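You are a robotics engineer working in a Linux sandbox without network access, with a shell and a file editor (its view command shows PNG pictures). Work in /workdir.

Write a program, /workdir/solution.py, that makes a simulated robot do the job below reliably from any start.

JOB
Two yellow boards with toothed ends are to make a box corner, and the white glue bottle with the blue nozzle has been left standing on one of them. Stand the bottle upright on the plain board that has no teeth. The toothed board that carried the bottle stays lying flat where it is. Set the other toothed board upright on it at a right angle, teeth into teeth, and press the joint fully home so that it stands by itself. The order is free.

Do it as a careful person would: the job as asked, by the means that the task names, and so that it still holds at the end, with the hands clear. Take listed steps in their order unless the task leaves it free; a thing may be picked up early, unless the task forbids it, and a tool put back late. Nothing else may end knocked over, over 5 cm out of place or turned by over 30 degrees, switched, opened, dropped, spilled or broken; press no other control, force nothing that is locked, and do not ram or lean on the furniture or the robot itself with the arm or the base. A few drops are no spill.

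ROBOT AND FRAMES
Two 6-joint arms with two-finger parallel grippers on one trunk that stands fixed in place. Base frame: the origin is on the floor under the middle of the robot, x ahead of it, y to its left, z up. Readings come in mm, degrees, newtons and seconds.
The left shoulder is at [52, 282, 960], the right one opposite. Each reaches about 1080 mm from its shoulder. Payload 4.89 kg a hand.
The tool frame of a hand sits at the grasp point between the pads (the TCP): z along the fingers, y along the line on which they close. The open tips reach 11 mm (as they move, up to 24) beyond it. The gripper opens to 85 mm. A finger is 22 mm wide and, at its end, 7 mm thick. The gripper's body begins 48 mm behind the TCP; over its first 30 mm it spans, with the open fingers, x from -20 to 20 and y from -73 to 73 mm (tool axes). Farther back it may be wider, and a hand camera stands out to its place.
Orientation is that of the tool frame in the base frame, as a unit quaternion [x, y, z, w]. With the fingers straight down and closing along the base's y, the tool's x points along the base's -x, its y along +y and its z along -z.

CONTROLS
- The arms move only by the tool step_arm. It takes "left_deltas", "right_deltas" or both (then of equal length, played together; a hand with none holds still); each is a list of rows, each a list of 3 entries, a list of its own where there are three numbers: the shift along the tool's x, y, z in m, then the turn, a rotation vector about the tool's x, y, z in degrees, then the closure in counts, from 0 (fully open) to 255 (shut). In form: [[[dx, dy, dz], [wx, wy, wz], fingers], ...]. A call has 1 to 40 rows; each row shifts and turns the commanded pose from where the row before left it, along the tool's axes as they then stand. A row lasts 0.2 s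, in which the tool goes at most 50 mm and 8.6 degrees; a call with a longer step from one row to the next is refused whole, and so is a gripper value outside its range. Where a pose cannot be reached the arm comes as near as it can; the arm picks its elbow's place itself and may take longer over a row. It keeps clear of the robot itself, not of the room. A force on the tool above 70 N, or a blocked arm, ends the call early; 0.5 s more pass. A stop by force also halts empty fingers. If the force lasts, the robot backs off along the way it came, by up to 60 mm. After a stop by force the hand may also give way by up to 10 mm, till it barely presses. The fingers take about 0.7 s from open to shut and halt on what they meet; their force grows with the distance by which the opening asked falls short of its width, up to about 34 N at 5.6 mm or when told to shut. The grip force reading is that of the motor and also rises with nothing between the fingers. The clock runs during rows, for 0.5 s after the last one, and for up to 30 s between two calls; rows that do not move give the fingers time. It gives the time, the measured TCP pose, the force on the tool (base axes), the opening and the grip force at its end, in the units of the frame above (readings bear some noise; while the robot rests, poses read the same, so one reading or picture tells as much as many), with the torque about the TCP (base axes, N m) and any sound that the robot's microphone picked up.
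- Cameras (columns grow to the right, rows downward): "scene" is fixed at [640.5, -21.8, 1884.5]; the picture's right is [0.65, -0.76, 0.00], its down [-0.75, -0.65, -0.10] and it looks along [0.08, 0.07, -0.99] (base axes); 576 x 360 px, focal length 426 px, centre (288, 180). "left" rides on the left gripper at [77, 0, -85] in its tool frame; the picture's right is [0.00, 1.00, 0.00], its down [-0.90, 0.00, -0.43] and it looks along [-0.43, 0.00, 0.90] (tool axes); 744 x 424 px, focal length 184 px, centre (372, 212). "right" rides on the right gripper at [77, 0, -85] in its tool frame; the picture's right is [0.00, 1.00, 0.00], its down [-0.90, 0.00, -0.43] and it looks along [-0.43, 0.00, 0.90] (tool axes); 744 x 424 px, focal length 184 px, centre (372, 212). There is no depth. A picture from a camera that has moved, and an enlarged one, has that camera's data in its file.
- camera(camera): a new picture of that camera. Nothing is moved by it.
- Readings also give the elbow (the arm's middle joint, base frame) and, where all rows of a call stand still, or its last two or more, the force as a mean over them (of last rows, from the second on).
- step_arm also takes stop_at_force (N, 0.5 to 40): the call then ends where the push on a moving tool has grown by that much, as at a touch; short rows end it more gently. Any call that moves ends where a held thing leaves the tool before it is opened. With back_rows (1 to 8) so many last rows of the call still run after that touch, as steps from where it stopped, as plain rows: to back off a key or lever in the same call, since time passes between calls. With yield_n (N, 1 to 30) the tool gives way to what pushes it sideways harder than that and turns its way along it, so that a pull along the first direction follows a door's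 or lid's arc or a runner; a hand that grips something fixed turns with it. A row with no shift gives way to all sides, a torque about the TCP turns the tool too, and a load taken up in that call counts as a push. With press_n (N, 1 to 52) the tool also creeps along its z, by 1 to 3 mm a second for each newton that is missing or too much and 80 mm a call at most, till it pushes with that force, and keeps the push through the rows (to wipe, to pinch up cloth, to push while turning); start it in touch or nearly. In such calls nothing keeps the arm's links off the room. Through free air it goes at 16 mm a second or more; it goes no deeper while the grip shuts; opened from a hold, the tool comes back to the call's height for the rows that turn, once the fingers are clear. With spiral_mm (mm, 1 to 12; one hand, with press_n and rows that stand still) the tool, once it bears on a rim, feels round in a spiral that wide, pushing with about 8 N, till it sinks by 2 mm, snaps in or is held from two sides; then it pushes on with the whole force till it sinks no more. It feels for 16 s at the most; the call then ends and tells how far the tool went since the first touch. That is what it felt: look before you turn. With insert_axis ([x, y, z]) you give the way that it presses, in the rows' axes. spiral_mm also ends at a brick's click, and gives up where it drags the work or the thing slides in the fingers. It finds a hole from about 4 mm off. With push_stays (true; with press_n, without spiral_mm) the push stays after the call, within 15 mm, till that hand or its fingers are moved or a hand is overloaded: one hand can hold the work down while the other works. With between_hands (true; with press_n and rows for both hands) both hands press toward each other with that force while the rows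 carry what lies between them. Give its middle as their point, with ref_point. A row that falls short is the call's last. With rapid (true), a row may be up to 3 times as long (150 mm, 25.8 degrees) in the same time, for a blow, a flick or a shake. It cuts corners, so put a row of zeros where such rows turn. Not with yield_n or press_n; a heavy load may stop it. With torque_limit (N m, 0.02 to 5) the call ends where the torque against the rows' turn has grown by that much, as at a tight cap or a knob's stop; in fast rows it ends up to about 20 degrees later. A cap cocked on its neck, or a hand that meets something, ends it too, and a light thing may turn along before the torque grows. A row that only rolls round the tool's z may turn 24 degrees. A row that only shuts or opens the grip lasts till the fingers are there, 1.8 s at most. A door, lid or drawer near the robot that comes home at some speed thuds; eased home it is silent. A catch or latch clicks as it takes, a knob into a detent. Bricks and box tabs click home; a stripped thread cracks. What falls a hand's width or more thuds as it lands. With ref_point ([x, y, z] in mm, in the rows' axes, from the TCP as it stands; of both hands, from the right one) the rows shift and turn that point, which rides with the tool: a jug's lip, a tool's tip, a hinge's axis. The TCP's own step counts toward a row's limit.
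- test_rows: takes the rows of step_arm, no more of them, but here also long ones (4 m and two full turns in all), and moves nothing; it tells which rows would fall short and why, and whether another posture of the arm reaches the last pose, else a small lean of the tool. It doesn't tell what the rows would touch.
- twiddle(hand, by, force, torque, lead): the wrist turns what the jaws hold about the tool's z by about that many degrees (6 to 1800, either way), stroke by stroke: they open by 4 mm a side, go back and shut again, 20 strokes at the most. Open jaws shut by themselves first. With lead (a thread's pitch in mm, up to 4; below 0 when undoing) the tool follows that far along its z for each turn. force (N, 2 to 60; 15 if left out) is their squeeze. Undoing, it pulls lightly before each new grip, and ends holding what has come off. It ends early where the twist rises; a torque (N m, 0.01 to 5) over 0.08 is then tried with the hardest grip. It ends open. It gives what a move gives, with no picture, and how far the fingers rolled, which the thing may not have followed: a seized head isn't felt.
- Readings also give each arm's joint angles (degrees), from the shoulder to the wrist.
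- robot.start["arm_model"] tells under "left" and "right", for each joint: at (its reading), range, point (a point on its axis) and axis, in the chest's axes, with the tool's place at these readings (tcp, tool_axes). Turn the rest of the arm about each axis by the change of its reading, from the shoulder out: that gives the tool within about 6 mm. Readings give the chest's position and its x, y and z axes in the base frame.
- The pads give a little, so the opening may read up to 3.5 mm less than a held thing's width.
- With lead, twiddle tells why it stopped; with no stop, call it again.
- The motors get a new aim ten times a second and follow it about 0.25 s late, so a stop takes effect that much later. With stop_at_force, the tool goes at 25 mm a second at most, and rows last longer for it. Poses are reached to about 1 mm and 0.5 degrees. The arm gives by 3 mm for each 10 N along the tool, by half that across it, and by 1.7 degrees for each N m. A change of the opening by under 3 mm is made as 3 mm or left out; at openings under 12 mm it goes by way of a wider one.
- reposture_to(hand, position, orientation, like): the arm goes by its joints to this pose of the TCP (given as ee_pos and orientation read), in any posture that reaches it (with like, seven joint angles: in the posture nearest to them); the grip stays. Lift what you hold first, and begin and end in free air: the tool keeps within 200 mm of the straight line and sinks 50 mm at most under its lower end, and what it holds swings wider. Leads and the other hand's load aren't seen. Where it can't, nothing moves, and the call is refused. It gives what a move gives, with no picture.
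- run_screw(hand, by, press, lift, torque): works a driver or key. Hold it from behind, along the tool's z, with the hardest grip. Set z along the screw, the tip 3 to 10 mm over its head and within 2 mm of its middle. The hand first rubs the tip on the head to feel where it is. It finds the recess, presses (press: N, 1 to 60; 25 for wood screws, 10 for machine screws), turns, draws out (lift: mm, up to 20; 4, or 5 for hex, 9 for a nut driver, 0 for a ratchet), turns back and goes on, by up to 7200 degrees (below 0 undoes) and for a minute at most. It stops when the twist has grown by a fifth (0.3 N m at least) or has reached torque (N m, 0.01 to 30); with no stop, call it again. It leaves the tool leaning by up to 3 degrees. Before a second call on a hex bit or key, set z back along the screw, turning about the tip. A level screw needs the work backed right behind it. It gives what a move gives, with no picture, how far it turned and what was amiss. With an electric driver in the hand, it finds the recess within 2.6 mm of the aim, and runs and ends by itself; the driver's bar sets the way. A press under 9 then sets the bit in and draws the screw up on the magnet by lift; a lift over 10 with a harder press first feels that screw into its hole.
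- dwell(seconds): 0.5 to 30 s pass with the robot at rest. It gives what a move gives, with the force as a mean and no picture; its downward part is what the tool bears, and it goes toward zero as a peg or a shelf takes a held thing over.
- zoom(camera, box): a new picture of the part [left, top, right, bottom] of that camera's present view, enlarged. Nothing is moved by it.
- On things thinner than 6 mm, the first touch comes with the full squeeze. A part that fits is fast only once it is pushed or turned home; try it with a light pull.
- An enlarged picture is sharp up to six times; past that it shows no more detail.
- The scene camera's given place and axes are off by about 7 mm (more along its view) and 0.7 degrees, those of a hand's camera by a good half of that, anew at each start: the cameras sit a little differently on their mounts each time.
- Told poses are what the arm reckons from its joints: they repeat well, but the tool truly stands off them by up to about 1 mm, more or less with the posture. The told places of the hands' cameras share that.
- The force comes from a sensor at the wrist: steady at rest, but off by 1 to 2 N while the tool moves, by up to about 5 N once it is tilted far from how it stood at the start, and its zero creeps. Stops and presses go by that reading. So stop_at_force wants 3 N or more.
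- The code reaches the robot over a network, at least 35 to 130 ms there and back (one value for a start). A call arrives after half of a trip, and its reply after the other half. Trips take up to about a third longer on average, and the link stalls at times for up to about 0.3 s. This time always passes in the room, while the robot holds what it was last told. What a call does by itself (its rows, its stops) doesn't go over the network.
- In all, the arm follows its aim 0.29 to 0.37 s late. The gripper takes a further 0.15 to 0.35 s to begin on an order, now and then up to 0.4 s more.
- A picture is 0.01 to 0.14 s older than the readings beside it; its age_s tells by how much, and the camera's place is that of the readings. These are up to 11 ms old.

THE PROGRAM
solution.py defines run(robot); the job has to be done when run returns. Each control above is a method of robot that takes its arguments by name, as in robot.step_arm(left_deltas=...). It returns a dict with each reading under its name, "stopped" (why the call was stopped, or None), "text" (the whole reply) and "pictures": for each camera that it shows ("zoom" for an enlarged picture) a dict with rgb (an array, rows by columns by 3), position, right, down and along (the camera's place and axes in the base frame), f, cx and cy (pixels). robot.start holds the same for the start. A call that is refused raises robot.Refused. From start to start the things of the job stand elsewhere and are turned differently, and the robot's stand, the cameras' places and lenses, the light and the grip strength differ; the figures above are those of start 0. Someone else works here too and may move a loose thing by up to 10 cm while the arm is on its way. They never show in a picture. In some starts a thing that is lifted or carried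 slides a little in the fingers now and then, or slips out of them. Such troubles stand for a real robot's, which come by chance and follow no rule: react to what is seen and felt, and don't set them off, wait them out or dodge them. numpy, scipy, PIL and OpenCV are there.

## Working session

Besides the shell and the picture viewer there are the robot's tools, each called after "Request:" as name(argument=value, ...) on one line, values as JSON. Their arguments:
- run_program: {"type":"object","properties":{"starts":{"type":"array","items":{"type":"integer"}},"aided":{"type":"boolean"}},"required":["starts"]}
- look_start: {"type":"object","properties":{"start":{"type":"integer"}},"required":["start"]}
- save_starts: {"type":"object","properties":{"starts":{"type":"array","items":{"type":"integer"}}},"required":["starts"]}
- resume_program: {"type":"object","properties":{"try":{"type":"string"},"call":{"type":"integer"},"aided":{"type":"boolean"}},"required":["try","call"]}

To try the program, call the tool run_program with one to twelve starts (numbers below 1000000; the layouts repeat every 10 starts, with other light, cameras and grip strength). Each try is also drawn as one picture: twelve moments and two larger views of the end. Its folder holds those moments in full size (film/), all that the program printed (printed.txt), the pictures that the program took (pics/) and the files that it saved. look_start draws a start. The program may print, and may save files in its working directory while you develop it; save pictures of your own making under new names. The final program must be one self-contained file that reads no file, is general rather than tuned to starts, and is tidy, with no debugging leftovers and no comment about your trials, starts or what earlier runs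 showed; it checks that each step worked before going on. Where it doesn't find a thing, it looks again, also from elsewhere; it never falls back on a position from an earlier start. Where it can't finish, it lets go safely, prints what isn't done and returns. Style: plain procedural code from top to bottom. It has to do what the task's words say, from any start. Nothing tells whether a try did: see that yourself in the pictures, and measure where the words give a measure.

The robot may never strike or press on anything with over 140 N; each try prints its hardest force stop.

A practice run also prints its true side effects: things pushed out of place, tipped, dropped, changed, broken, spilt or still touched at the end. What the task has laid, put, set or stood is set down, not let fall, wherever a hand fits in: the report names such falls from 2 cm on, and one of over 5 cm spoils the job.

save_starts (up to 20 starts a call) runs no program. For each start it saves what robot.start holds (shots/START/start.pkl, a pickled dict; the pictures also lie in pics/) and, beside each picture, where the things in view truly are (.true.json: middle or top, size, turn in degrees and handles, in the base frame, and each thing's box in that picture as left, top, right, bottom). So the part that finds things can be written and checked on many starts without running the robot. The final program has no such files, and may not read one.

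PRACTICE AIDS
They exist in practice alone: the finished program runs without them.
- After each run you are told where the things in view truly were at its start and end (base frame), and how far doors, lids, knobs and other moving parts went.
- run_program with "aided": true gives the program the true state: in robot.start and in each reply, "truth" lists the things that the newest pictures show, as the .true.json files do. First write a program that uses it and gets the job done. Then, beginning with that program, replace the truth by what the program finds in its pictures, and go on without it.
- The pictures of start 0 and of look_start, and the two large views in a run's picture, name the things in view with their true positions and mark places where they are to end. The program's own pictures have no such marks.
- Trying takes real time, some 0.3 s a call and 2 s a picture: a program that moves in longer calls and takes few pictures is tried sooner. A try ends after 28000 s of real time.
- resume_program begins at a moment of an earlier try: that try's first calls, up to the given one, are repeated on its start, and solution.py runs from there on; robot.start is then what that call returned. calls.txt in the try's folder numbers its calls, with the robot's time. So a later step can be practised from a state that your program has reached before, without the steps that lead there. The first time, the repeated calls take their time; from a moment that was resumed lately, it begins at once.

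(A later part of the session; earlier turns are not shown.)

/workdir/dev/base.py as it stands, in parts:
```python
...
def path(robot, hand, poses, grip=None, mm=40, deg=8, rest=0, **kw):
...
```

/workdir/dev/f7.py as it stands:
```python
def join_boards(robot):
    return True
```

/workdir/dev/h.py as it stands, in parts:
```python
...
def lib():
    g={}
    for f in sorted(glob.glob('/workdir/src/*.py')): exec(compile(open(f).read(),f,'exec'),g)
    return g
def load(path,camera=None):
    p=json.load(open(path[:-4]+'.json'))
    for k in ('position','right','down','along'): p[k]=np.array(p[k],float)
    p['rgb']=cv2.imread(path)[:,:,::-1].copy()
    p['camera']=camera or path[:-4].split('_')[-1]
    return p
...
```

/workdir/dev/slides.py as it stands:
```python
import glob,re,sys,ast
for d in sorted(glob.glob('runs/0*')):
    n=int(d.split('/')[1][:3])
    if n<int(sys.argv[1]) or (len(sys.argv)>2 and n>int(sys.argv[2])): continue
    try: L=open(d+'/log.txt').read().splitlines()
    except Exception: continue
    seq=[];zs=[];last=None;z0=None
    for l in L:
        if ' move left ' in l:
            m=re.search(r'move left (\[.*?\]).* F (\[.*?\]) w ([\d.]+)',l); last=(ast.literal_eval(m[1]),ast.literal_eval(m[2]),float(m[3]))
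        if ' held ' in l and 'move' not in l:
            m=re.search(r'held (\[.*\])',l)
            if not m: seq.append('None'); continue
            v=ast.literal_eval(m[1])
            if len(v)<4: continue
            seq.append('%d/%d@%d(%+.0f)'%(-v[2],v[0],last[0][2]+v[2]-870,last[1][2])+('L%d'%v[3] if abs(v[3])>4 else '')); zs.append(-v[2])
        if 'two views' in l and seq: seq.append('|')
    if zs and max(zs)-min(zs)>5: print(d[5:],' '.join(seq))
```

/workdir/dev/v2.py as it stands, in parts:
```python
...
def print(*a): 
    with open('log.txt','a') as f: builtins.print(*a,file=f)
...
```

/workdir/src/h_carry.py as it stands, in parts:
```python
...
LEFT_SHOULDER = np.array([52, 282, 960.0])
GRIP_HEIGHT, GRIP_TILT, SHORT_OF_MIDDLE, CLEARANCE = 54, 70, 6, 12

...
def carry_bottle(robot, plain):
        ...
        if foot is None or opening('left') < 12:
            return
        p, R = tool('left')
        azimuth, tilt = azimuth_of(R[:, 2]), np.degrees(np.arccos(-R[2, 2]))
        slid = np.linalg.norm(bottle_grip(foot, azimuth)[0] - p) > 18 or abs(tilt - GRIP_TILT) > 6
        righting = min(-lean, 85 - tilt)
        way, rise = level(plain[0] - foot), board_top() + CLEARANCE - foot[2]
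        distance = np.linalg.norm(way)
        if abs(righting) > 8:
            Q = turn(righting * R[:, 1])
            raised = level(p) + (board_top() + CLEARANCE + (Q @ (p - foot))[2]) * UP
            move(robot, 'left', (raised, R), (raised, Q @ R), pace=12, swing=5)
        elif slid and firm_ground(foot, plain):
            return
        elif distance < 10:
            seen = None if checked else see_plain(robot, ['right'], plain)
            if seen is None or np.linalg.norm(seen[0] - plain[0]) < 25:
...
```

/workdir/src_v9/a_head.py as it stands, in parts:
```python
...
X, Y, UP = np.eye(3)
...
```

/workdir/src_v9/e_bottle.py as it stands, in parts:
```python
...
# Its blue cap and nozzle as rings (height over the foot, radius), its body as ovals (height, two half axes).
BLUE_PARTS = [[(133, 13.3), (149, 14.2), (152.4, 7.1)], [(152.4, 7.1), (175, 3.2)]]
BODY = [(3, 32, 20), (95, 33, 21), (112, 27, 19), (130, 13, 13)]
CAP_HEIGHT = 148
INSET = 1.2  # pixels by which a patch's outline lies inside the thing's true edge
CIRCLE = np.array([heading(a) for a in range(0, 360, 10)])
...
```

Request:
run_program(starts=[50294,50291,1271,232,244,223,128,1274,270,1281,1276,1278])

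```text
start 50294: the program ran to its end; ended at 71 s after 69 calls; force stops 0; side effects: none; picture: runs/046_start50294/film.png
truly, at the start (base frame, mm): glue bottle middle [660.0, -20.0, 976.0], turned -90.0 degrees; uncut blank middle [744.0, 406.0, 879.0], turned -60.0 degrees; yellow pine side board middle [647.0, -60.0, 879.0], turned -90.0 degrees; yellow pine end board middle [815.0, -283.0, 879.0], turned 90.0 degrees
truly, at the end (base frame, mm): glue bottle middle [756.0, 389.0, 976.0], turned -62.0 degrees; uncut blank middle [744.0, 406.0, 879.0], turned -60.0 degrees; yellow pine side board middle [647.0, -60.0, 879.0], turned -90.0 degrees; yellow pine end board middle [815.0, -283.0, 879.0], turned 90.0 degrees

start 50291: the program ran to its end; ended at 338 s after 275 calls; force stops 0; side effects: none; picture: runs/046_start50291/film.png
truly, at the start (base frame, mm): glue bottle middle [710.0, -20.0, 976.0], turned -90.0 degrees; uncut blank middle [798.0, 259.0, 879.0], turned 178.0 degrees; yellow pine side board middle [697.0, -60.0, 879.0], turned -90.0 degrees; yellow pine end board middle [865.0, -283.0, 879.0], turned 90.0 degrees
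truly, at the end (base frame, mm): glue bottle middle [699.0, -123.0, 976.0], turned -96.0 degrees; uncut blank middle [807.0, 257.0, 879.0], turned 178.0 degrees; yellow pine side board middle [697.0, -60.0, 879.0], turned -90.0 degrees; yellow pine end board middle [865.0, -283.0, 879.0], turned 90.0 degrees
Not done: the bottle is not seen standing on the plain board.
Not done: the toothed boards are not joined.

start 1271: the program ran to its end; ended at 129 s after 115 calls; force stops 0; side effects: none; picture: runs/046_start1271/film.png
truly, at the start (base frame, mm): glue bottle middle [710.0, -20.0, 976.0], turned -90.0 degrees; uncut blank middle [798.0, 259.0, 879.0], turned 178.0 degrees; yellow pine side board middle [697.0, -60.0, 879.0], turned -90.0 degrees; yellow pine end board middle [865.0, -283.0, 879.0], turned 90.0 degrees
truly, at the end (base frame, mm): glue bottle middle [801.0, 251.0, 976.0], turned -76.0 degrees; uncut blank middle [798.0, 259.0, 879.0], turned 178.0 degrees; yellow pine side board middle [697.0, -60.0, 879.0], turned -90.0 degrees; yellow pine end board middle [865.0, -283.0, 879.0], turned 90.0 degrees

start 232: the program ran to its end; ended at 332 s after 275 calls; force stops 0; side effects: none; picture: runs/046_start232/film.png
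truly, at the start (base frame, mm): glue bottle middle [760.0, 30.0, 976.0], turned -90.0 degrees; uncut blank middle [809.0, 482.0, 879.0], turned -72.0 degrees; yellow pine side board middle [747.0, -10.0, 879.0], turned -90.0 degrees
truly, at the end (base frame, mm): glue bottle middle [738.0, -81.0, 976.0], turned -96.0 degrees; uncut blank middle [809.0, 482.0, 879.0], turned -72.0 degrees; yellow pine side board middle [747.0, -10.0, 879.0], turned -90.0 degrees; yellow pine end board middle [915.0, -233.0, 879.0], turned 90.0 degrees
Not done: the bottle is not seen standing on the plain board.
Not done: the toothed boards are not joined.

start 244: the program ran to its end; ended at 71 s after 69 calls; force stops 0; side effects: none; picture: runs/046_start244/film.png
truly, at the start (base frame, mm): glue bottle middle [660.0, -20.0, 976.0], turned -90.0 degrees; uncut blank middle [744.0, 406.0, 879.0], turned -59.0 degrees; yellow pine side board middle [647.0, -60.0, 879.0], turned -90.0 degrees; yellow pine end board middle [815.0, -283.0, 879.0], turned 90.0 degrees
truly, at the end (base frame, mm): glue bottle middle [753.0, 399.0, 976.0], turned -62.0 degrees; uncut blank middle [744.0, 406.0, 879.0], turned -60.0 degrees; yellow pine side board middle [647.0, -60.0, 879.0], turned -90.0 degrees; yellow pine end board middle [815.0, -283.0, 879.0], turned 90.0 degrees

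start 223: the program ran to its end; ended at 63 s after 57 calls; force stops 0; side effects: none; picture: runs/046_start223/film.png
truly, at the start (base frame, mm): glue bottle middle [710.0, 30.0, 976.0], turned -90.0 degrees; uncut blank middle [762.0, 277.0, 879.0], turned -152.0 degrees; yellow pine side board middle [697.0, -10.0, 879.0], turned -90.0 degrees; yellow pine end board middle [865.0, -233.0, 879.0], turned 90.0 degrees
truly, at the end (base frame, mm): glue bottle middle [770.0, 259.0, 976.0], turned -72.0 degrees; uncut blank middle [762.0, 277.0, 879.0], turned -152.0 degrees; yellow pine side board middle [697.0, -10.0, 879.0], turned -90.0 degrees; yellow pine end board middle [865.0, -233.0, 879.0], turned 90.0 degrees

start 128: the program ran to its end; ended at 89 s after 79 calls; force stops 0; side effects: none; picture: runs/046_start128/film.png
truly, at the start (base frame, mm): glue bottle middle [760.0, 80.0, 976.0], turned -90.0 degrees; uncut blank middle [822.0, 318.0, 879.0], turned 52.0 degrees; yellow pine side board middle [747.0, 40.0, 879.0], turned -90.0 degrees
truly, at the end (base frame, mm): glue bottle middle [829.0, 301.0, 976.0], turned -69.0 degrees; uncut blank middle [822.0, 318.0, 879.0], turned 52.0 degrees; yellow pine side board middle [747.0, 40.0, 879.0], turned -90.0 degrees; yellow pine end board middle [915.0, -183.0, 879.0], turned 90.0 degrees

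start 1274: the program ran to its end; ended at 103 s after 93 calls; force stops 0; side effects: none; picture: runs/046_start1274/film.png
truly, at the start (base frame, mm): glue bottle middle [660.0, -20.0, 976.0], turned -90.0 degrees; uncut blank middle [744.0, 406.0, 879.0], turned -60.0 degrees; yellow pine side board middle [647.0, -60.0, 879.0], turned -90.0 degrees; yellow pine end board middle [815.0, -283.0, 879.0], turned 90.0 degrees
truly, at the end (base frame, mm): glue bottle middle [753.0, 390.0, 976.0], turned -66.0 degrees; uncut blank middle [744.0, 406.0, 879.0], turned -60.0 degrees; yellow pine side board middle [647.0, -60.0, 879.0], turned -90.0 degrees; yellow pine end board middle [815.0, -283.0, 879.0], turned 90.0 degrees

start 270: the program ran to its end; ended at 152 s after 131 calls; force stops 0; side effects: none; picture: runs/046_start270/film.png
truly, at the start (base frame, mm): glue bottle middle [710.0, 30.0, 976.0], turned -90.0 degrees; uncut blank middle [760.0, 303.0, 879.0], turned 12.0 degrees; yellow pine side board middle [697.0, -10.0, 879.0], turned -90.0 degrees; yellow pine end board middle [865.0, -233.0, 879.0], turned 90.0 degrees
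truly, at the end (base frame, mm): glue bottle middle [761.0, 295.0, 976.0], turned -74.0 degrees; uncut blank middle [760.0, 303.0, 879.0], turned 12.0 degrees; yellow pine side board middle [697.0, -10.0, 879.0], turned -90.0 degrees; yellow pine end board middle [865.0, -233.0, 879.0], turned 90.0 degrees

start 1281: the program ran to its end; ended at 60 s after 61 calls; force stops 0; side effects: none; picture: runs/046_start1281/film.png
truly, at the start (base frame, mm): glue bottle middle [710.0, -20.0, 976.0], turned -90.0 degrees; uncut blank middle [798.0, 259.0, 879.0], turned 179.0 degrees; yellow pine side board middle [697.0, -60.0, 879.0], turned -90.0 degrees
truly, at the end (base frame, mm): glue bottle middle [801.0, 250.0, 976.0], turned -74.0 degrees; uncut blank middle [798.0, 259.0, 879.0], turned 179.0 degrees; yellow pine side board middle [697.0, -60.0, 879.0], turned -90.0 degrees; yellow pine end board middle [865.0, -283.0, 879.0], turned 90.0 degrees

start 1276: the program ran to its end; ended at 96 s after 89 calls; force stops 0; side effects: none; picture: runs/046_start1276/film.png
truly, at the start (base frame, mm): glue bottle middle [760.0, 80.0, 976.0], turned -90.0 degrees; uncut blank middle [863.0, 329.0, 879.0], turned 109.0 degrees; yellow pine side board middle [747.0, 40.0, 879.0], turned -90.0 degrees
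truly, at the end (base frame, mm): glue bottle middle [870.0, 312.0, 976.0], turned -68.0 degrees; uncut blank middle [863.0, 329.0, 879.0], turned 109.0 degrees; yellow pine side board middle [747.0, 40.0, 879.0], turned -90.0 degrees; yellow pine end board middle [915.0, -183.0, 879.0], turned 90.0 degrees

start 1278: the program ran to its end; ended at 60 s after 60 calls; force stops 0; side effects: none; picture: runs/046_start1278/film.png
truly, at the start (base frame, mm): glue bottle middle [760.0, 80.0, 976.0], turned -90.0 degrees; uncut blank middle [822.0, 318.0, 879.0], turned 52.0 degrees; yellow pine side board middle [747.0, 40.0, 879.0], turned -90.0 degrees
truly, at the end (base frame, mm): glue bottle middle [834.0, 300.0, 976.0], turned -66.0 degrees; uncut blank middle [822.0, 318.0, 879.0], turned 52.0 degrees; yellow pine side board middle [747.0, 40.0, 879.0], turned -90.0 degrees; yellow pine end board middle [915.0, -183.0, 879.0], turned 90.0 degrees
```

```bash
cd /workdir && python3 dev/slides.py 46; grep "held\|bottle\|two views\|survey\|move left" runs/046_start50291/log.txt | sed -n 3,60p | cut -c1-200
```

```text
046_start1271 55/0@19(+3)L-6 55/0@30(-0)L-7 55/-2@30(+0)L-9 56/-2@30(+1) 56/-2@30(+1) | 55/-2@18(+3)L-7 55/-4@30(-0)L-8 55/-5@30(+0) | 56/-1@18(+3)L-6 66/7@19(+2) 66/7@31(-0) 66/7@30(+0) 66/5@31(-0) 66/6@30(+0) 66/6@31(-0) 66/6@31(+0) 66/7@30(-0) 67/7@31(+0) 66/6@30(+0) 66/6@31(-0)
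046_start1274 55/-2@18(+5)L-7 66/2@18(+4) 66/2@29(+1) 66/2@29(+2) 66/1@30(+2)L-4 66/1@29(+2)L-4 66/1@29(+2)L-4 66/1@30(+2)L-4 97/7@0(+6) | 54/-2@0(+4)L-6 55/0@29(+1)L-5 54/-1@30(+2)L-5 54/-1@30(+1)L-5 55/-2@29(+1)L-6 54/-1@29(+1)L-6 54/-1@30(+1)L-5 55/-2@29(+1)L-6 55/-1@30(+1)L-6
046_start1281 56/-3@18(+0)L-7 56/-3@30(-3)L-6 61/-2@25(-3)L-6 61/-2@30(-3)L-6 61/-2@30(-3)L-6 61/0@30(-3)L-5 61/0@30(-2)L-5 61/-1@30(-2)L-5 61/-1@30(-2)L-5 61/-1@30(-1)L-5 61/-1@31(-2)L-5
046_start232 56/-7@17(+5)L-9 56/-5@30(+1) | 56/-8@17(+3)L-11 55/-6@31(+1) | 56/-5@17(+2)L-9 56/-5@30(+0) | 56/-8@16(+3)L-11 56/-5@31(+0) | 56/-9@16(+3)L-11 55/-6@30(+1) | 55/-6@17(+3)L-9 55/-6@30(+0) | 56/-8@17(+2)L-10 56/-6@30(+1) | 55/-7@17(+3)L-9 55/-6@30(+0) | 56/-7@17(+3)L-9 56/-5@30(+1) | 55/-6@17(+3)L-9 56/-6@30(+0) | 55/-7@17(+3)L-9 67/3@19(+4) | 56/-9@16(+3)L-11 55/-5@31(+0)
046_start244 55/-2@17(+0)L-6 55/-1@30(-3)L-6 55/-1@30(-3)L-6 59/-3@26(-2)L-6 59/-3@30(-3)L-6 59/-2@29(-2)L-6 59/-2@30(-3)L-5 59/-1@29(-2)L-5 59/0@30(-2)L-5 59/0@30(-2)L-5 59/-1@30(-2)L-5 62/-2@27(-2)L-5 62/-2@29(-2)L-5 62/-3@30(-2)L-6 62/-1@29(-2)L-5
046_start270 55/-4@17(+0)L-6 55/-5@29(-2)L-7 | 54/-4@17(+0)L-7 55/-4@28(-2)L-8 55/-5@29(-2) | 54/-5@17(+0)L-8 54/-3@30(-2) | 55/-3@17(+0)L-6 56/-4@28(-2)L-7 67/7@19(+3) 67/7@29(-2)L-4 67/9@30(-2) 67/8@30(-3) 67/9@30(-2) 67/10@30(-2) 67/9@31(-3) 67/10@30(-3) 68/10@30(-3) 67/8@31(-3)L-4
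046_start50291 55/-4@17(+2)L-8 55/-3@30(-1) | 55/-5@17(+2)L-9 55/-3@30(-0) | 56/-5@17(+2)L-8 56/-4@29(-0) | 55/-6@17(+2)L-9 55/-4@30(-0) | 55/-4@17(+3)L-8 55/-3@30(-0) | 56/-5@17(+2)L-8 62/-4@23(-0) | 55/-5@17(+2)L-8 55/-5@30(-1) | 55/-6@17(+2)L-9 55/-4@30(-0) | 55/-3@17(+2)L-8 56/-3@30(-0) | 55/-4@17(+2)L-8 55/-5@30(-0) | 55/-6@17(+2)L-9 55/-5@34(-0) | 55/-5@17(+2)L-9 55/-5@36(-0)
  10.0 survey [796.8, 256.2, 879.34] [712.31, -26.27, 885.58]
  15.7 move left [712.6, 93.9, 1176.0] off [0.29, 0.17, 0.42] [-0.08, -0.12, -0.14] F [0.9, -0.3, 0.7] w 85.2 
  15.7 two views [709.9, -21.3, 887.27] 0.36
  19.0 move left [709.8, 144.3, 1030.2] off [-0.1, -0.15, 0.78] [0.1, 0.05, 0.07] F [3.1, -0.9, 2.1] w 85.2 
  19.0 bottle [709.8, -19.16, 889.07] 0.29
  21.5 move left [710.5, 57.0, 968.5] off [0.7, -0.32, -0.22] [-0.19, -0.11, -0.02] F [2.7, -0.2, 2.0] w 85.2 
  21.5 bottle [709.41, -16.75, 889.08] 0.22
  23.3 move left [709.1, -10.6, 942.9] off [-0.31, 0.15, -0.18] [0.1, 0.01, 0.29] F [3.0, -0.9, 1.6] w 85.2 
  23.3 bottle [709.19, -19.92, 887.36] 0.42
  25.8 move left [709.1, -10.4, 942.9] off [0.0, 0.2, 0.0] [0.0, 0.0, 0.0] F [2.8, -0.9, 1.6] w 41.6 
  25.8 held [-4.18, -0.85, -55.83, -8.33] 0.27
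  27.8 move left [709.4, -10.3, 955.9] off [0.3, 0.1, -0.29] [0.18, -0.11, -0.42] F [3.7, -0.9, -0.6] w 41.6 
  27.8 held [-3.77, -0.69, -55.52, 0.06] 0.19
  29.8 move left [709.7, -10.9, 944.1] off [0.3, -0.6, 35.75] [0.05, -0.05, -0.06] F [3.4, -0.8, 2.2] w 41.6 stopped in row 6 (left hand): the force on the tool changed by as much as was asked; the co
  31.5 move left [709.4, -9.8, 944.2] off [-0.3, 1.1, 0.1] [-0.0, -0.02, 0.23] F [3.4, -0.5, 2.2] w 85.2 
  35.0 move left [710.0, 98.7, 1217.8] off [0.74, 0.9, -0.55] [-0.17, 0.06, -0.05] F [3.7, -0.7, 2.3] w 85.2 
  39.5 move left [599.2, 219.3, 1230.8] off [-0.8, -0.7, 0.8] [0.05, 0.21, 0.36] F [0.9, 0.5, -0.5] w 85.2 
  39.5 survey [797.01, 258.13, 878.83] [710.82, -31.5, 884.96]
  43.9 move left [711.3, 88.2, 1175.0] off [0.48, -0.3, 0.04] [-0.08, -0.16, -0.29] F [0.8, -0.3, 0.2] w 85.2 
  43.9 two views [708.76, -28.96, 887.55] 0.37
  47.2 move left [708.6, 137.0, 1029.5] off [-0.16, 0.21, -0.19] [0.04, -0.11, -0.02] F [3.4, -0.7, 2.4] w 85.2 
  47.2 bottle [708.82, -26.41, 889.04] 0.28
  49.7 move left [708.9, 49.7, 968.7] off [0.08, -0.37, 0.01] [0.22, -0.16, -0.09] F [3.3, 0.2, 1.7] w 85.2 
  49.7 bottle [708.64, -24.34, 889.21] 0.21
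  51.5 move left [708.1, -18.2, 942.7] off [-0.54, 0.14, -0.51] [-0.14, 0.35, 0.35] F [2.8, -0.2, 2.0] w 85.2 
  51.5 bottle [708.53, -27.85, 887.35] 0.48
  54.2 move left [708.0, -18.0, 942.8] off [-0.1, 0.2, 0.1] [-0.16, -0.07, 0.05] F [2.9, -0.3, 2.1] w 41.6 
  54.2 held [-5.29, -0.65, -55.57, -9.1] 0.22
  56.1 move left [708.5, -18.2, 956.1] off [0.5, -0.2, 0.26] [0.19, -0.15, -0.5] F [3.6, -0.4, -0.4] w 41.6 
  56.1 held [-3.31, -0.98, -55.15, 0.8] 0.17
  58.2 move left [708.6, -18.7, 944.1] off [0.1, -0.5, 35.83] [0.0, -0.12, 0.1] F [3.8, -0.6, 1.9] w 41.6 stopped in row 7 (left hand): the force on the tool changed by as much as was asked; the comma
  59.7 move left [708.6, -18.7, 944.1] off [0.0, 0.0, 0.0] [0.0, 0.0, 0.0] F [3.5, -0.2, 2.0] w 85.2 
  63.2 move left [708.9, 90.6, 1219.1] off [0.3, 1.24, 0.83] [-0.0, 0.1, 0.12] F [3.6, -0.2, 2.0] w 85.2 
  67.9 move left [600.0, 219.4, 1229.8] off [0.0, -0.6, -0.2] [0.11, 0.1, 0.02] F [0.6, 0.3, -0.5] w 85.2 
  67.9 survey [797.08, 258.18, 878.74] [709.96, -40.63, 884.9]
  72.2 move left [710.2, 79.3, 1174.9] off [0.24, -0.07, -0.0] [0.0, 0.0, -0.0] F [0.8, -0.6, 0.5] w 85.2 
  72.2 two views [707.87, -37.99, 887.51] 0.35
  75.6 move left [707.2, 127.7, 1029.6] off [-0.67, -0.06, -0.06] [-0.19, 0.25, -0.07] F [3.1, -0.2, 1.9] w 85.2 
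  75.6 bottle [708.21, -36.01, 889.25] 0.29
  78.0 move left [708.6, 40.4, 968.7] off [0.39, -0.07, -0.2] [0.1, -0.22, 0.25] F [3.0, -0.1, 2.2] w 85.2 
  78.0 bottle [707.87, -33.17, 889.52] 0.23
  79.8 move left [707.6, -27.1, 943.9] off [-0.27, 0.07, 0.38] [-0.19, 0.19, -0.43] F [3.2, -0.3, 2.4] w 85.2 
  79.8 bottle [707.68, -36.61, 887.54] 0.44
  82.3 move left [707.5, -27.0, 943.9] off [-0.1, 0.1, 0.0] [-0.11, -0.02, 0.11] F [3.1, -0.3, 2.4] w 41.6 
  82.3 held [-5.17, -0.91, -56.57, -8.83] 0.16
  84.2 move left [708.0, -26.9, 956.8] off [0.5, 0.1, -0.08] [0.2, -0.09, 0.04] F [3.5, -0.8, -0.4] w 41.6 
  84.2 held [-4.24, -1.01, -56.86, 0.02] 0.15
  86.2 move left [708.1, -27.2, 945.3] off [0.1, -0.3, 36.99] [0.11, -0.01, 0.11] F [3.9, -0.4, 2.6] w 41.6 stopped in row 6 (left hand): the force on the tool changed by as much as was asked; the com
  87.8 move left [708.1, -27.2, 945.2] off [0.0, 0.0, -0.1] [0.0, 0.0, 0.0] F [3.5, -0.3, 2.3] w 85.2 
  91.2 move left [708.2, 81.4, 1217.8] off [-0.24, 0.69, -0.51] [0.18, -0.05, -0.06] F [3.6, -0.3, 2.3] w 85.2 
  96.0 move left [599.9, 219.9, 1229.8] off [-0.1, -0.1, -0.2] [-0.13, -0.01, 0.09] F [0.5, 0.2, -0.1] w 85.2 
  96.0 survey [796.96, 258.47, 878.78] [709.33, -48.78, 884.96]
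 100.1 move left [719.4, 70.5, 1175.2] off [-0.39, -0.26, 0.24] [-0.2, 0.0, -0.03] F [0.9, -0.6, 0.9] w 85.2 
 100.1 two views [707.22, -46.14, 887.55] 0.36
 103.5 move left [722.3, 118.4, 1029.5] off [0.64, -0.58, -0.19] [-0.1, 0.18, -0.27] F [3.1, -0.2, 2.5] w 85.2 
 103.5 bottle [707.26, -43.73, 889.64] 0.38
 106.0 move left [713.7, 32.4, 969.9] off [-0.22, -0.06, 0.6] [0.06, 0.16, 0.14] F [2.9, -0.7, 2.1] w 85.2 
 106.0 bottle [707.57, -41.9, 889.23] 0.21
```

```bash
cd /workdir && ls runs/046_start232/pics | grep left.png | sed -n 1,12p | tr '\n' ' '; cat > dev/capview.py <<'E'
import sys; sys.path.insert(0,'dev')
from h import *
g=lib(); UP=g['UP']
T=[]
for f,foot in [('runs/046_start232/pics/032_left.png',(760,30,889)),('runs/046_start50291/pics/032_left.png',(710,-20,889)),('runs/046_start244/pics/032_left.png',(660,-20,889)),('runs/045_start50291/pics/032_left.png',(710,-20,889))]:
    pic=load(f); S=3
    im=cv2.resize(pic['rgb'][:220,270:470],None,fx=S,fy=S,interpolation=cv2.INTER_CUBIC)
    for o in g['blue_patches'](pic):
        for u in o: cv2.circle(im,(int((u[0]-270)*S),int(u[1]*S)),1,(255,0,0),-1)
    for part in g['BLUE_PARTS']:
        for h,r in part:
            for u in g['project'](pic,np.array(foot)+r*g['CIRCLE']+h*UP): cv2.circle(im,(int((u[0]-270)*S),int(u[1]*S)),2,(0,255,0),-1)
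    T.append(im[:,:,::-1])
cv2.imwrite('m.png',np.vstack([np.hstack(T[:2]),np.hstack(T[2:])]))
E
python3 dev/capview.py
```

```text
000_left.png 003_left.png 013_left.png 016_left.png 020_left.png 025_left.png 027_left.png 029_left.png 032_left.png 034_left.png 042_left.png 046_left.png 
```

View /workdir/m.png

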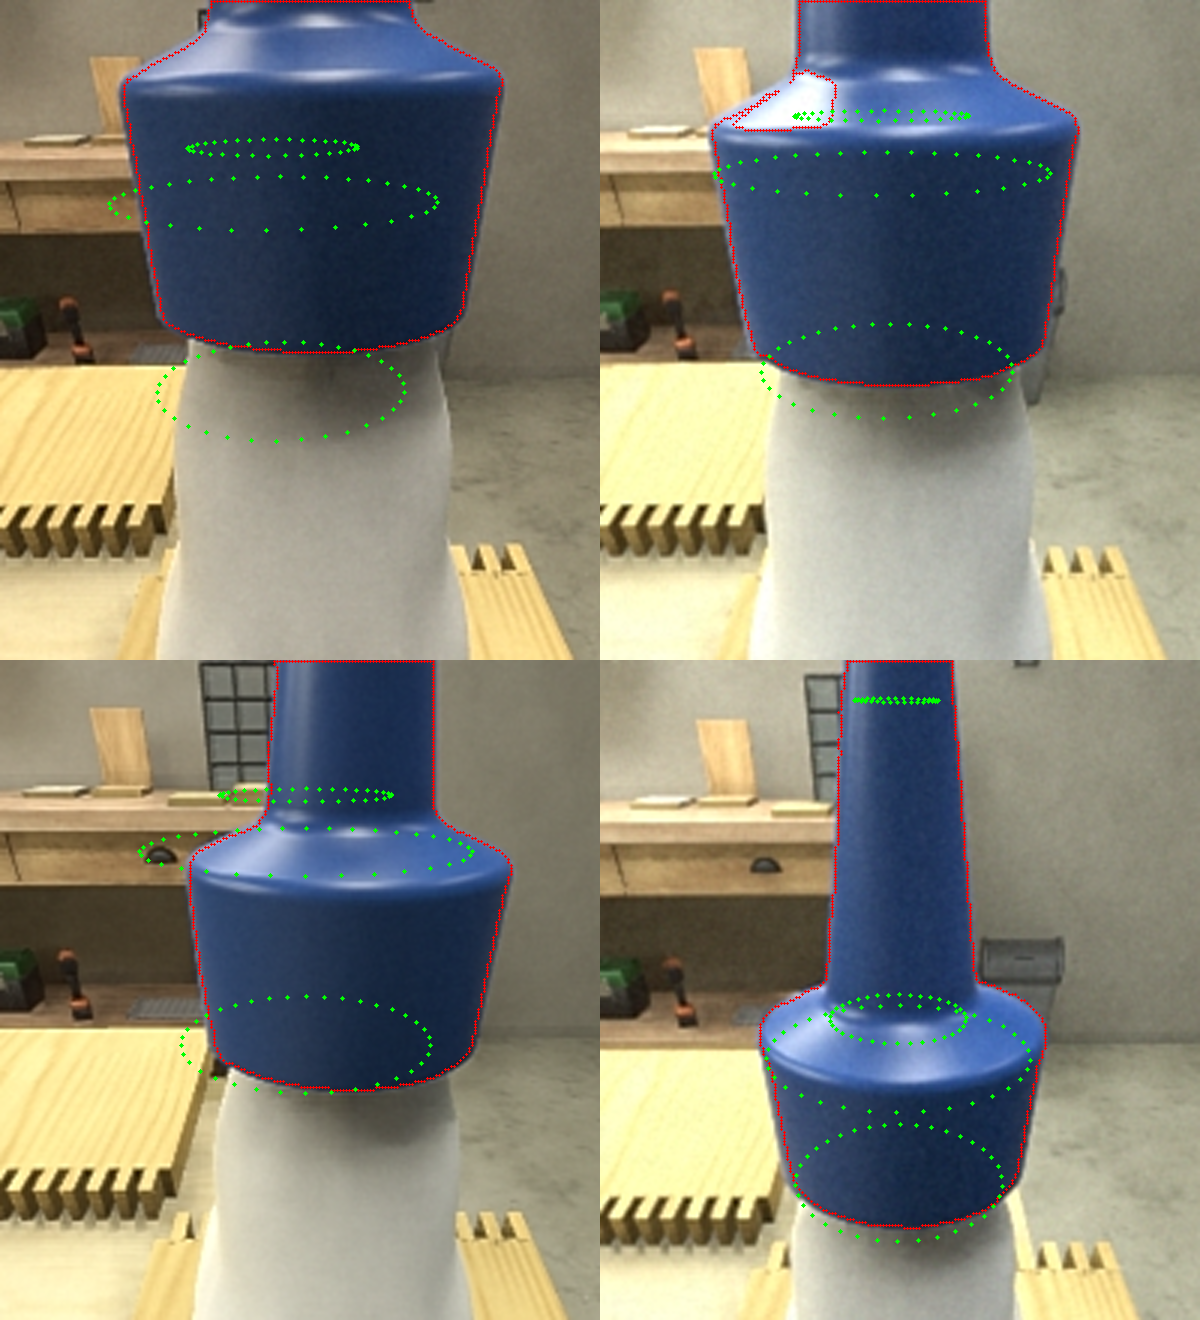

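```bash
cd /workdir && cat > dev/capfit.py <<'E'
import sys; sys.path.insert(0,'dev')
from h import *
from scipy.optimize import least_squares
import pickle
g=lib(); UP=g['UP']; CIRCLE=g['CIRCLE']
V=[]
for d in sorted(glob.glob('runs/04[56]_*')):
    fs=sorted(glob.glob(d+'/pics/*_left.png'))
    n=0
    for f in fs:
        pic=load(f)
        if pic['position'][2]>1110 or pic['along'][2]<-0.8: continue
        os_=g['blue_patches'](pic)
        os_=[o for o in os_ if abs(o[:,0].mean()-372)<40 and len(o)>100]
        if len(os_)!=1: continue
        o=os_[0]; o=o[o[:,1]>2]; o=o[::max(1,len(o)//90)]
        foot,mis=g['fit_standing']([(pic,o)],g['foot_by_size'](pic,o),[30,30,30])
        V.append((f,{k:v for k,v in pic.items() if k not in('rgb','smooth')},o,foot)); n+=1
        if n==3: break
pickle.dump(V,open('/tmp/V.pkl','wb')); print(len(V))
def parts(q): return [[(133,q[0]),(q[1],14.2),(q[2],q[3])],[(q[2],q[3]),(q[4],q[5])]]
def res(x):
    g['BLUE_PARTS']=parts(x); g['INSET']=x[6]
    return np.concatenate([np.arcsinh(g['blue_gaps'](p,o,x[7+3*k:10+3*k],np.eye(3))) for k,(f,p,o,_) in enumerate(V)])
from scipy.sparse import lil_matrix
x0=np.concatenate([[13.3,149,152.4,7.1,175,3.2,1.2]]+[v[3] for v in V])
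S=lil_matrix((sum(len(v[2]) for v in V),len(x0)));i=0
for k,v in enumerate(V): S[i:i+len(v[2]),:7]=1;S[i:i+len(v[2]),7+3*k:10+3*k]=1;i+=len(v[2])
print(np.median(np.abs(res(x0))))
r=least_squares(res,x0,jac_sparsity=S,loss='soft_l1',f_scale=0.5,max_nfev=60,x_scale='jac')
print(r.x[:7],np.median(np.abs(res(r.x))))
for k,v in enumerate(V[::4]): print(v[0],v[3],r.x[7+12*k:10+12*k]-v[3])
E
time python3 dev/capfit.py
```

```text
72
0.5367069517409899
[ 13.98 148.27 150.71   7.22 174.55   3.05   0.8 ] 0.41350476571175937
runs/045_start50283/pics/028_left.png [713.46  34.56 890.17] [ 0.04 -1.87 -0.14]
runs/045_start50284/pics/030_left.png [659.93 -21.65 885.67] [-0.   -0.66  0.35]
runs/045_start50285/pics/032_left.png [709.74 -25.92 881.67] [ 0.03 -0.89  0.28]
runs/045_start50287/pics/028_left.png [711.09  31.49 886.43] [-0.01 -1.53 -0.13]
runs/045_start50288/pics/029_left.png [759.55  83.46 891.6 ] [ 0.   -0.57  0.45]
runs/045_start50289/pics/032_left.png [711.87  34.93 889.34] [ 0.02 -0.7   0.42]
runs/045_start50291/pics/027_left.png [709.76 -14.42 894.52] [ 0.02 -2.3  -0.38]
runs/045_start50292/pics/030_left.png [760.29  31.38 885.49] [-0.13 -0.66  0.35]
runs/045_start50293/pics/032_left.png [712.51  28.3  888.2 ] [ 0.03 -0.75  0.41]
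runs/046_start1271/pics/028_left.png [709.73  -8.62 891.56] [-0.12 -0.91  0.42]
runs/046_start1274/pics/030_left.png [662.22 -21.43 889.92] [-0.01  0.05  0.76]
runs/046_start1276/pics/032_left.png [761.32  84.27 890.21] [-0.01 -0.08  0.77]
runs/046_start128/pics/028_left.png [764.29  87.13 890.32] [ 0.08 -1.59  0.18]
runs/046_start1281/pics/029_left.png [708.24 -26.18 887.91] [-0.04 -0.07  0.77]
runs/046_start223/pics/032_left.png [708.71  32.24 886.09] [-0.14 -0.08  0.76]
runs/046_start244/pics/028_left.png [655.98 -17.78 890.65] [ 0.02 -1.49  0.22]
runs/046_start270/pics/030_left.png [707.88  27.19 887.97] [-0.08 -0.04  0.75]
runs/046_start50291/pics/032_left.png [708.78 -17.22 891.94] [0.06 0.34 1.24]
real	0m6.619s
user	0m6.177s
sys	0m0.321s
```

```bash
cd /workdir && cat > dev/capfit2.py <<'E'
import sys; sys.path.insert(0,'dev')
from h import *
from scipy.optimize import least_squares
import pickle
g=lib(); UP=g['UP']; CIRCLE=g['CIRCLE']
V=pickle.load(open('/tmp/V.pkl','rb'))
def parts(q): return [[(133,q[0]),(q[1],14.2),(q[2],q[3])],[(q[2],q[3]),(q[4],q[5])]]
q=np.array([13.98,148.27,150.71,7.22,174.55,3.05,0.8]); feet=[v[3] for v in V]
def setq(q): g['BLUE_PARTS']=parts(q); g['INSET']=q[6]
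from scipy.sparse import lil_matrix
def res(x):
    setq(x)
    return np.concatenate([g['blue_gaps'](p,o,x[7+3*k:10+3*k],np.eye(3)) for k,(f,p,o,_) in enumerate(V)])
x=np.concatenate([q]+feet)
for it in range(12):
    r=res(x); n=len(r); J=np.zeros((n,len(x)))
    for j in range(7):
        d=x.copy(); d[j]+=0.02; J[:,j]=(res(d)-r)/0.02
    own=np.concatenate([np.full(len(v[2]),k) for k,v in enumerate(V)])
    for j in range(3):
        d=x.copy(); d[7+j::3]+=0.02; J[np.arange(n),7+3*own+j]=(res(d)-r)/0.02
    w=1/np.sqrt(1+(r/1.0)**2)
    x-=np.linalg.lstsq(J*w[:,None],r*w,rcond=None)[0]
print(x[:7],np.median(np.abs(res(x))))
for name,qq in (('old',[13.3,149,152.4,7.1,175,3.2,1.2]),('new',x[:7]),('round',[14.1,148.3,151,7.1,175,3,0.8])):
    setq(qq); out=[]
    for k,(f,p,o,_) in enumerate(V):
        ahead=g['unit'](g['level'](p['along'])); side=p['right']; foot=x[7+3*k:10+3*k]
        def m(n):
            A=g['turn'](n[3]*side); return np.arcsinh(g['blue_gaps'](p,o,n[:3]+150*UP-150*A[:,2],A))
        out.append((f[5:8],k%3,least_squares(m,np.r_[foot,0]).x[3]))
    for key in (('045',0),('045',2),('046',0),('046',1),('046',2)):
        a=[o[2] for o in out if o[:2]==key]; print(name,key,'%.1f +- %.1f'%(np.mean(a),np.std(a)),'max %.1f'%np.abs(a).max())
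E
time python3 dev/capfit2.py
```

```text
[ 14.   148.3  150.72   7.23 174.58   3.08   0.83] 0.43651564677772936
old ('045', 0) 0.9 +- 1.0 max 2.9
old ('045', 2) 0.6 +- 1.4 max 3.0
old ('046', 0) -3.5 +- 1.1 max 6.0
old ('046', 1) -9.0 +- 1.8 max 11.4
old ('046', 2) -9.6 +- 1.9 max 12.4
new ('045', 0) 1.6 +- 1.2 max 4.3
new ('045', 2) 2.3 +- 0.7 max 3.0
new ('046', 0) 1.1 +- 0.7 max 2.3
new ('046', 1) -0.7 +- 0.9 max 2.3
new ('046', 2) -1.0 +- 0.8 max 2.5
round ('045', 0) 2.3 +- 1.2 max 4.5
round ('045', 2) 4.4 +- 1.0 max 6.0
round ('046', 0) 1.1 +- 1.1 max 2.5
round ('046', 1) -0.9 +- 0.9 max 2.4
round ('046', 2) -1.4 +- 1.2 max 3.6
real	0m4.225s
user	0m5.921s
sys	0m0.118s
```

```bash
cd /workdir && python3 - <<'E'
p='src/e_bottle.py'; s=open(p).read()
s=s.replace("BLUE_PARTS = [[(133, 13.3), (149, 14.2), (152.4, 7.1)], [(152.4, 7.1), (175, 3.2)]]","BLUE_PARTS = [[(133, 14), (148.3, 14.2), (150.7, 7.2)], [(150.7, 7.2), (174.6, 3.1)]]")
s=s.replace("INSET = 1.2 ","INSET = 1.0 ")
open(p,'w').write(s)
p='src/h_carry.py'; s=open(p).read()
s=s.replace("if abs(righting) > 8:","if abs(righting) > 10:").replace("CLEARANCE = 54,","CLEARANCE = 55,")
open(p,'w').write(s)
E
python3 dev/build.py dev/f7.py
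```

```text
1322 lines
```

Request:
run_program(starts=[50294,50291,1271,232,244,223,128,1274,270,1281,258,1280])

```text
start 50294: the program ran to its end; ended at 71 s after 69 calls; force stops 0; side effects: none; picture: runs/047_start50294/film.png
truly, at the start (base frame, mm): glue bottle middle [660.0, -20.0, 976.0], turned -90.0 degrees; uncut blank middle [744.0, 406.0, 879.0], turned -60.0 degrees; yellow pine side board middle [647.0, -60.0, 879.0], turned -90.0 degrees; yellow pine end board middle [815.0, -283.0, 879.0], turned 90.0 degrees
truly, at the end (base frame, mm): glue bottle middle [747.0, 405.0, 976.0], turned -62.0 degrees; uncut blank middle [744.0, 406.0, 879.0], turned -60.0 degrees; yellow pine side board middle [647.0, -60.0, 879.0], turned -90.0 degrees; yellow pine end board middle [815.0, -283.0, 879.0], turned 90.0 degrees

start 50291: the program ran to its end; ended at 128 s after 115 calls; force stops 0; side effects: none; picture: runs/047_start50291/film.png
truly, at the start (base frame, mm): glue bottle middle [710.0, -20.0, 976.0], turned -90.0 degrees; uncut blank middle [798.0, 259.0, 879.0], turned 178.0 degrees; yellow pine side board middle [697.0, -60.0, 879.0], turned -90.0 degrees; yellow pine end board middle [865.0, -283.0, 879.0], turned 90.0 degrees
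truly, at the end (base frame, mm): glue bottle middle [799.0, 255.0, 976.0], turned -77.0 degrees; uncut blank middle [798.0, 259.0, 879.0], turned 178.0 degrees; yellow pine side board middle [697.0, -60.0, 879.0], turned -90.0 degrees; yellow pine end board middle [865.0, -283.0, 879.0], turned 90.0 degrees

start 1271: the program ran to its end; ended at 65 s after 63 calls; force stops 0; side effects: none; picture: runs/047_start1271/film.png
truly, at the start (base frame, mm): glue bottle middle [710.0, -20.0, 976.0], turned -90.0 degrees; uncut blank middle [798.0, 259.0, 879.0], turned 178.0 degrees; yellow pine side board middle [697.0, -60.0, 879.0], turned -90.0 degrees; yellow pine end board middle [865.0, -283.0, 879.0], turned 90.0 degrees
truly, at the end (base frame, mm): glue bottle middle [795.0, 262.0, 976.0], turned -73.0 degrees; uncut blank middle [798.0, 259.0, 879.0], turned 178.0 degrees; yellow pine side board middle [697.0, -60.0, 879.0], turned -90.0 degrees; yellow pine end board middle [865.0, -283.0, 879.0], turned 90.0 degrees

start 232: the program ran to its end; ended at 97 s after 95 calls; force stops 0; side effects: none; picture: runs/047_start232/film.png
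truly, at the start (base frame, mm): glue bottle middle [760.0, 30.0, 976.0], turned -90.0 degrees; uncut blank middle [809.0, 482.0, 879.0], turned -72.0 degrees; yellow pine side board middle [747.0, -10.0, 879.0], turned -90.0 degrees
truly, at the end (base frame, mm): glue bottle middle [807.0, 490.0, 976.0], turned -57.0 degrees; uncut blank middle [809.0, 482.0, 879.0], turned -72.0 degrees; yellow pine side board middle [747.0, -10.0, 879.0], turned -90.0 degrees; yellow pine end board middle [915.0, -233.0, 879.0], turned 90.0 degrees

start 244: the program ran to its end; ended at 71 s after 71 calls; force stops 0; side effects: none; picture: runs/047_start244/film.png
truly, at the start (base frame, mm): glue bottle middle [660.0, -20.0, 976.0], turned -90.0 degrees; uncut blank middle [744.0, 406.0, 879.0], turned -59.0 degrees; yellow pine side board middle [647.0, -60.0, 879.0], turned -90.0 degrees; yellow pine end board middle [815.0, -283.0, 879.0], turned 90.0 degrees
truly, at the end (base frame, mm): glue bottle middle [745.0, 413.0, 976.0], turned -62.0 degrees; uncut blank middle [744.0, 406.0, 879.0], turned -59.0 degrees; yellow pine side board middle [647.0, -60.0, 879.0], turned -90.0 degrees; yellow pine end board middle [815.0, -283.0, 879.0], turned 90.0 degrees

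start 223: the program ran to its end; ended at 92 s after 81 calls; force stops 0; side effects: none; picture: runs/047_start223/film.png
truly, at the start (base frame, mm): glue bottle middle [710.0, 30.0, 976.0], turned -90.0 degrees; uncut blank middle [762.0, 277.0, 879.0], turned -152.0 degrees; yellow pine side board middle [697.0, -10.0, 879.0], turned -90.0 degrees; yellow pine end board middle [865.0, -233.0, 879.0], turned 90.0 degrees
truly, at the end (base frame, mm): glue bottle middle [761.0, 280.0, 976.0], turned -74.0 degrees; uncut blank middle [762.0, 277.0, 879.0], turned -152.0 degrees; yellow pine side board middle [697.0, -10.0, 879.0], turned -90.0 degrees; yellow pine end board middle [865.0, -233.0, 879.0], turned 90.0 degrees

start 128: the program ran to its end; ended at 62 s after 59 calls; force stops 0; side effects: none; picture: runs/047_start128/film.png
truly, at the start (base frame, mm): glue bottle middle [760.0, 80.0, 976.0], turned -90.0 degrees; uncut blank middle [822.0, 318.0, 879.0], turned 52.0 degrees; yellow pine side board middle [747.0, 40.0, 879.0], turned -90.0 degrees
truly, at the end (base frame, mm): glue bottle middle [822.0, 317.0, 976.0], turned -69.0 degrees; uncut blank middle [822.0, 318.0, 879.0], turned 52.0 degrees; yellow pine side board middle [747.0, 40.0, 879.0], turned -90.0 degrees; yellow pine end board middle [915.0, -183.0, 879.0], turned 90.0 degrees

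start 1274: the program ran to its end; ended at 131 s after 117 calls; force stops 0; side effects: none; picture: runs/047_start1274/film.png
truly, at the start (base frame, mm): glue bottle middle [660.0, -20.0, 976.0], turned -90.0 degrees; uncut blank middle [744.0, 406.0, 879.0], turned -60.0 degrees; yellow pine side board middle [647.0, -60.0, 879.0], turned -90.0 degrees; yellow pine end board middle [815.0, -283.0, 879.0], turned 90.0 degrees
truly, at the end (base frame, mm): glue bottle middle [743.0, 408.0, 976.0], turned -63.0 degrees; uncut blank middle [744.0, 406.0, 879.0], turned -60.0 degrees; yellow pine side board middle [647.0, -60.0, 879.0], turned -90.0 degrees; yellow pine end board middle [815.0, -283.0, 879.0], turned 90.0 degrees

start 270: the program ran to its end; ended at 63 s after 61 calls; force stops 0; side effects: none; picture: runs/047_start270/film.png
truly, at the start (base frame, mm): glue bottle middle [710.0, 30.0, 976.0], turned -90.0 degrees; uncut blank middle [760.0, 303.0, 879.0], turned 12.0 degrees; yellow pine side board middle [697.0, -10.0, 879.0], turned -90.0 degrees; yellow pine end board middle [865.0, -233.0, 879.0], turned 90.0 degrees
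truly, at the end (base frame, mm): glue bottle middle [760.0, 304.0, 976.0], turned -71.0 degrees; uncut blank middle [760.0, 303.0, 879.0], turned 12.0 degrees; yellow pine side board middle [697.0, -10.0, 879.0], turned -90.0 degrees; yellow pine end board middle [865.0, -233.0, 879.0], turned 90.0 degrees

start 1281: the program ran to its end; ended at 62 s after 63 calls; force stops 0; side effects: none; picture: runs/047_start1281/film.png
truly, at the start (base frame, mm): glue bottle middle [710.0, -20.0, 976.0], turned -90.0 degrees; uncut blank middle [798.0, 259.0, 879.0], turned 179.0 degrees; yellow pine side board middle [697.0, -60.0, 879.0], turned -90.0 degrees
truly, at the end (base frame, mm): glue bottle middle [794.0, 271.0, 976.0], turned -74.0 degrees; uncut blank middle [798.0, 259.0, 879.0], turned 179.0 degrees; yellow pine side board middle [697.0, -60.0, 879.0], turned -90.0 degrees; yellow pine end board middle [865.0, -283.0, 879.0], turned 90.0 degrees

start 258: the program ran to its end; ended at 60 s after 59 calls; force stops 0; side effects: none; picture: runs/047_start258/film.png
truly, at the start (base frame, mm): glue bottle middle [760.0, 80.0, 976.0], turned -90.0 degrees; uncut blank middle [822.0, 318.0, 879.0], turned 52.0 degrees; yellow pine side board middle [747.0, 40.0, 879.0], turned -90.0 degrees
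truly, at the end (base frame, mm): glue bottle middle [823.0, 314.0, 976.0], turned -69.0 degrees; uncut blank middle [822.0, 318.0, 879.0], turned 52.0 degrees; yellow pine side board middle [747.0, 40.0, 879.0], turned -90.0 degrees; yellow pine end board middle [915.0, -183.0, 879.0], turned 90.0 degrees

start 1280: the program ran to its end; ended at 107 s after 99 calls; force stops 0; side effects: glue tipped; glue was dropped, not set down; glue bottle was let fall 8 cm into its place; picture: runs/047_start1280/film.png
truly, at the start (base frame, mm): glue bottle middle [710.0, 30.0, 976.0], turned -90.0 degrees; uncut blank middle [760.0, 303.0, 879.0], turned 12.0 degrees; yellow pine side board middle [697.0, -10.0, 879.0], turned -90.0 degrees
truly, at the end (base frame, mm): glue bottle middle [821.0, 138.0, 891.0], turned 180.0 degrees; uncut blank middle [760.0, 303.0, 879.0], turned 12.0 degrees; yellow pine side board middle [696.0, -14.0, 879.0], turned -91.0 degrees; yellow pine end board middle [865.0, -233.0, 879.0], turned 90.0 degrees
Not done: the bottle is not seen standing on the plain board.
Not done: the toothed boards are not joined.
```

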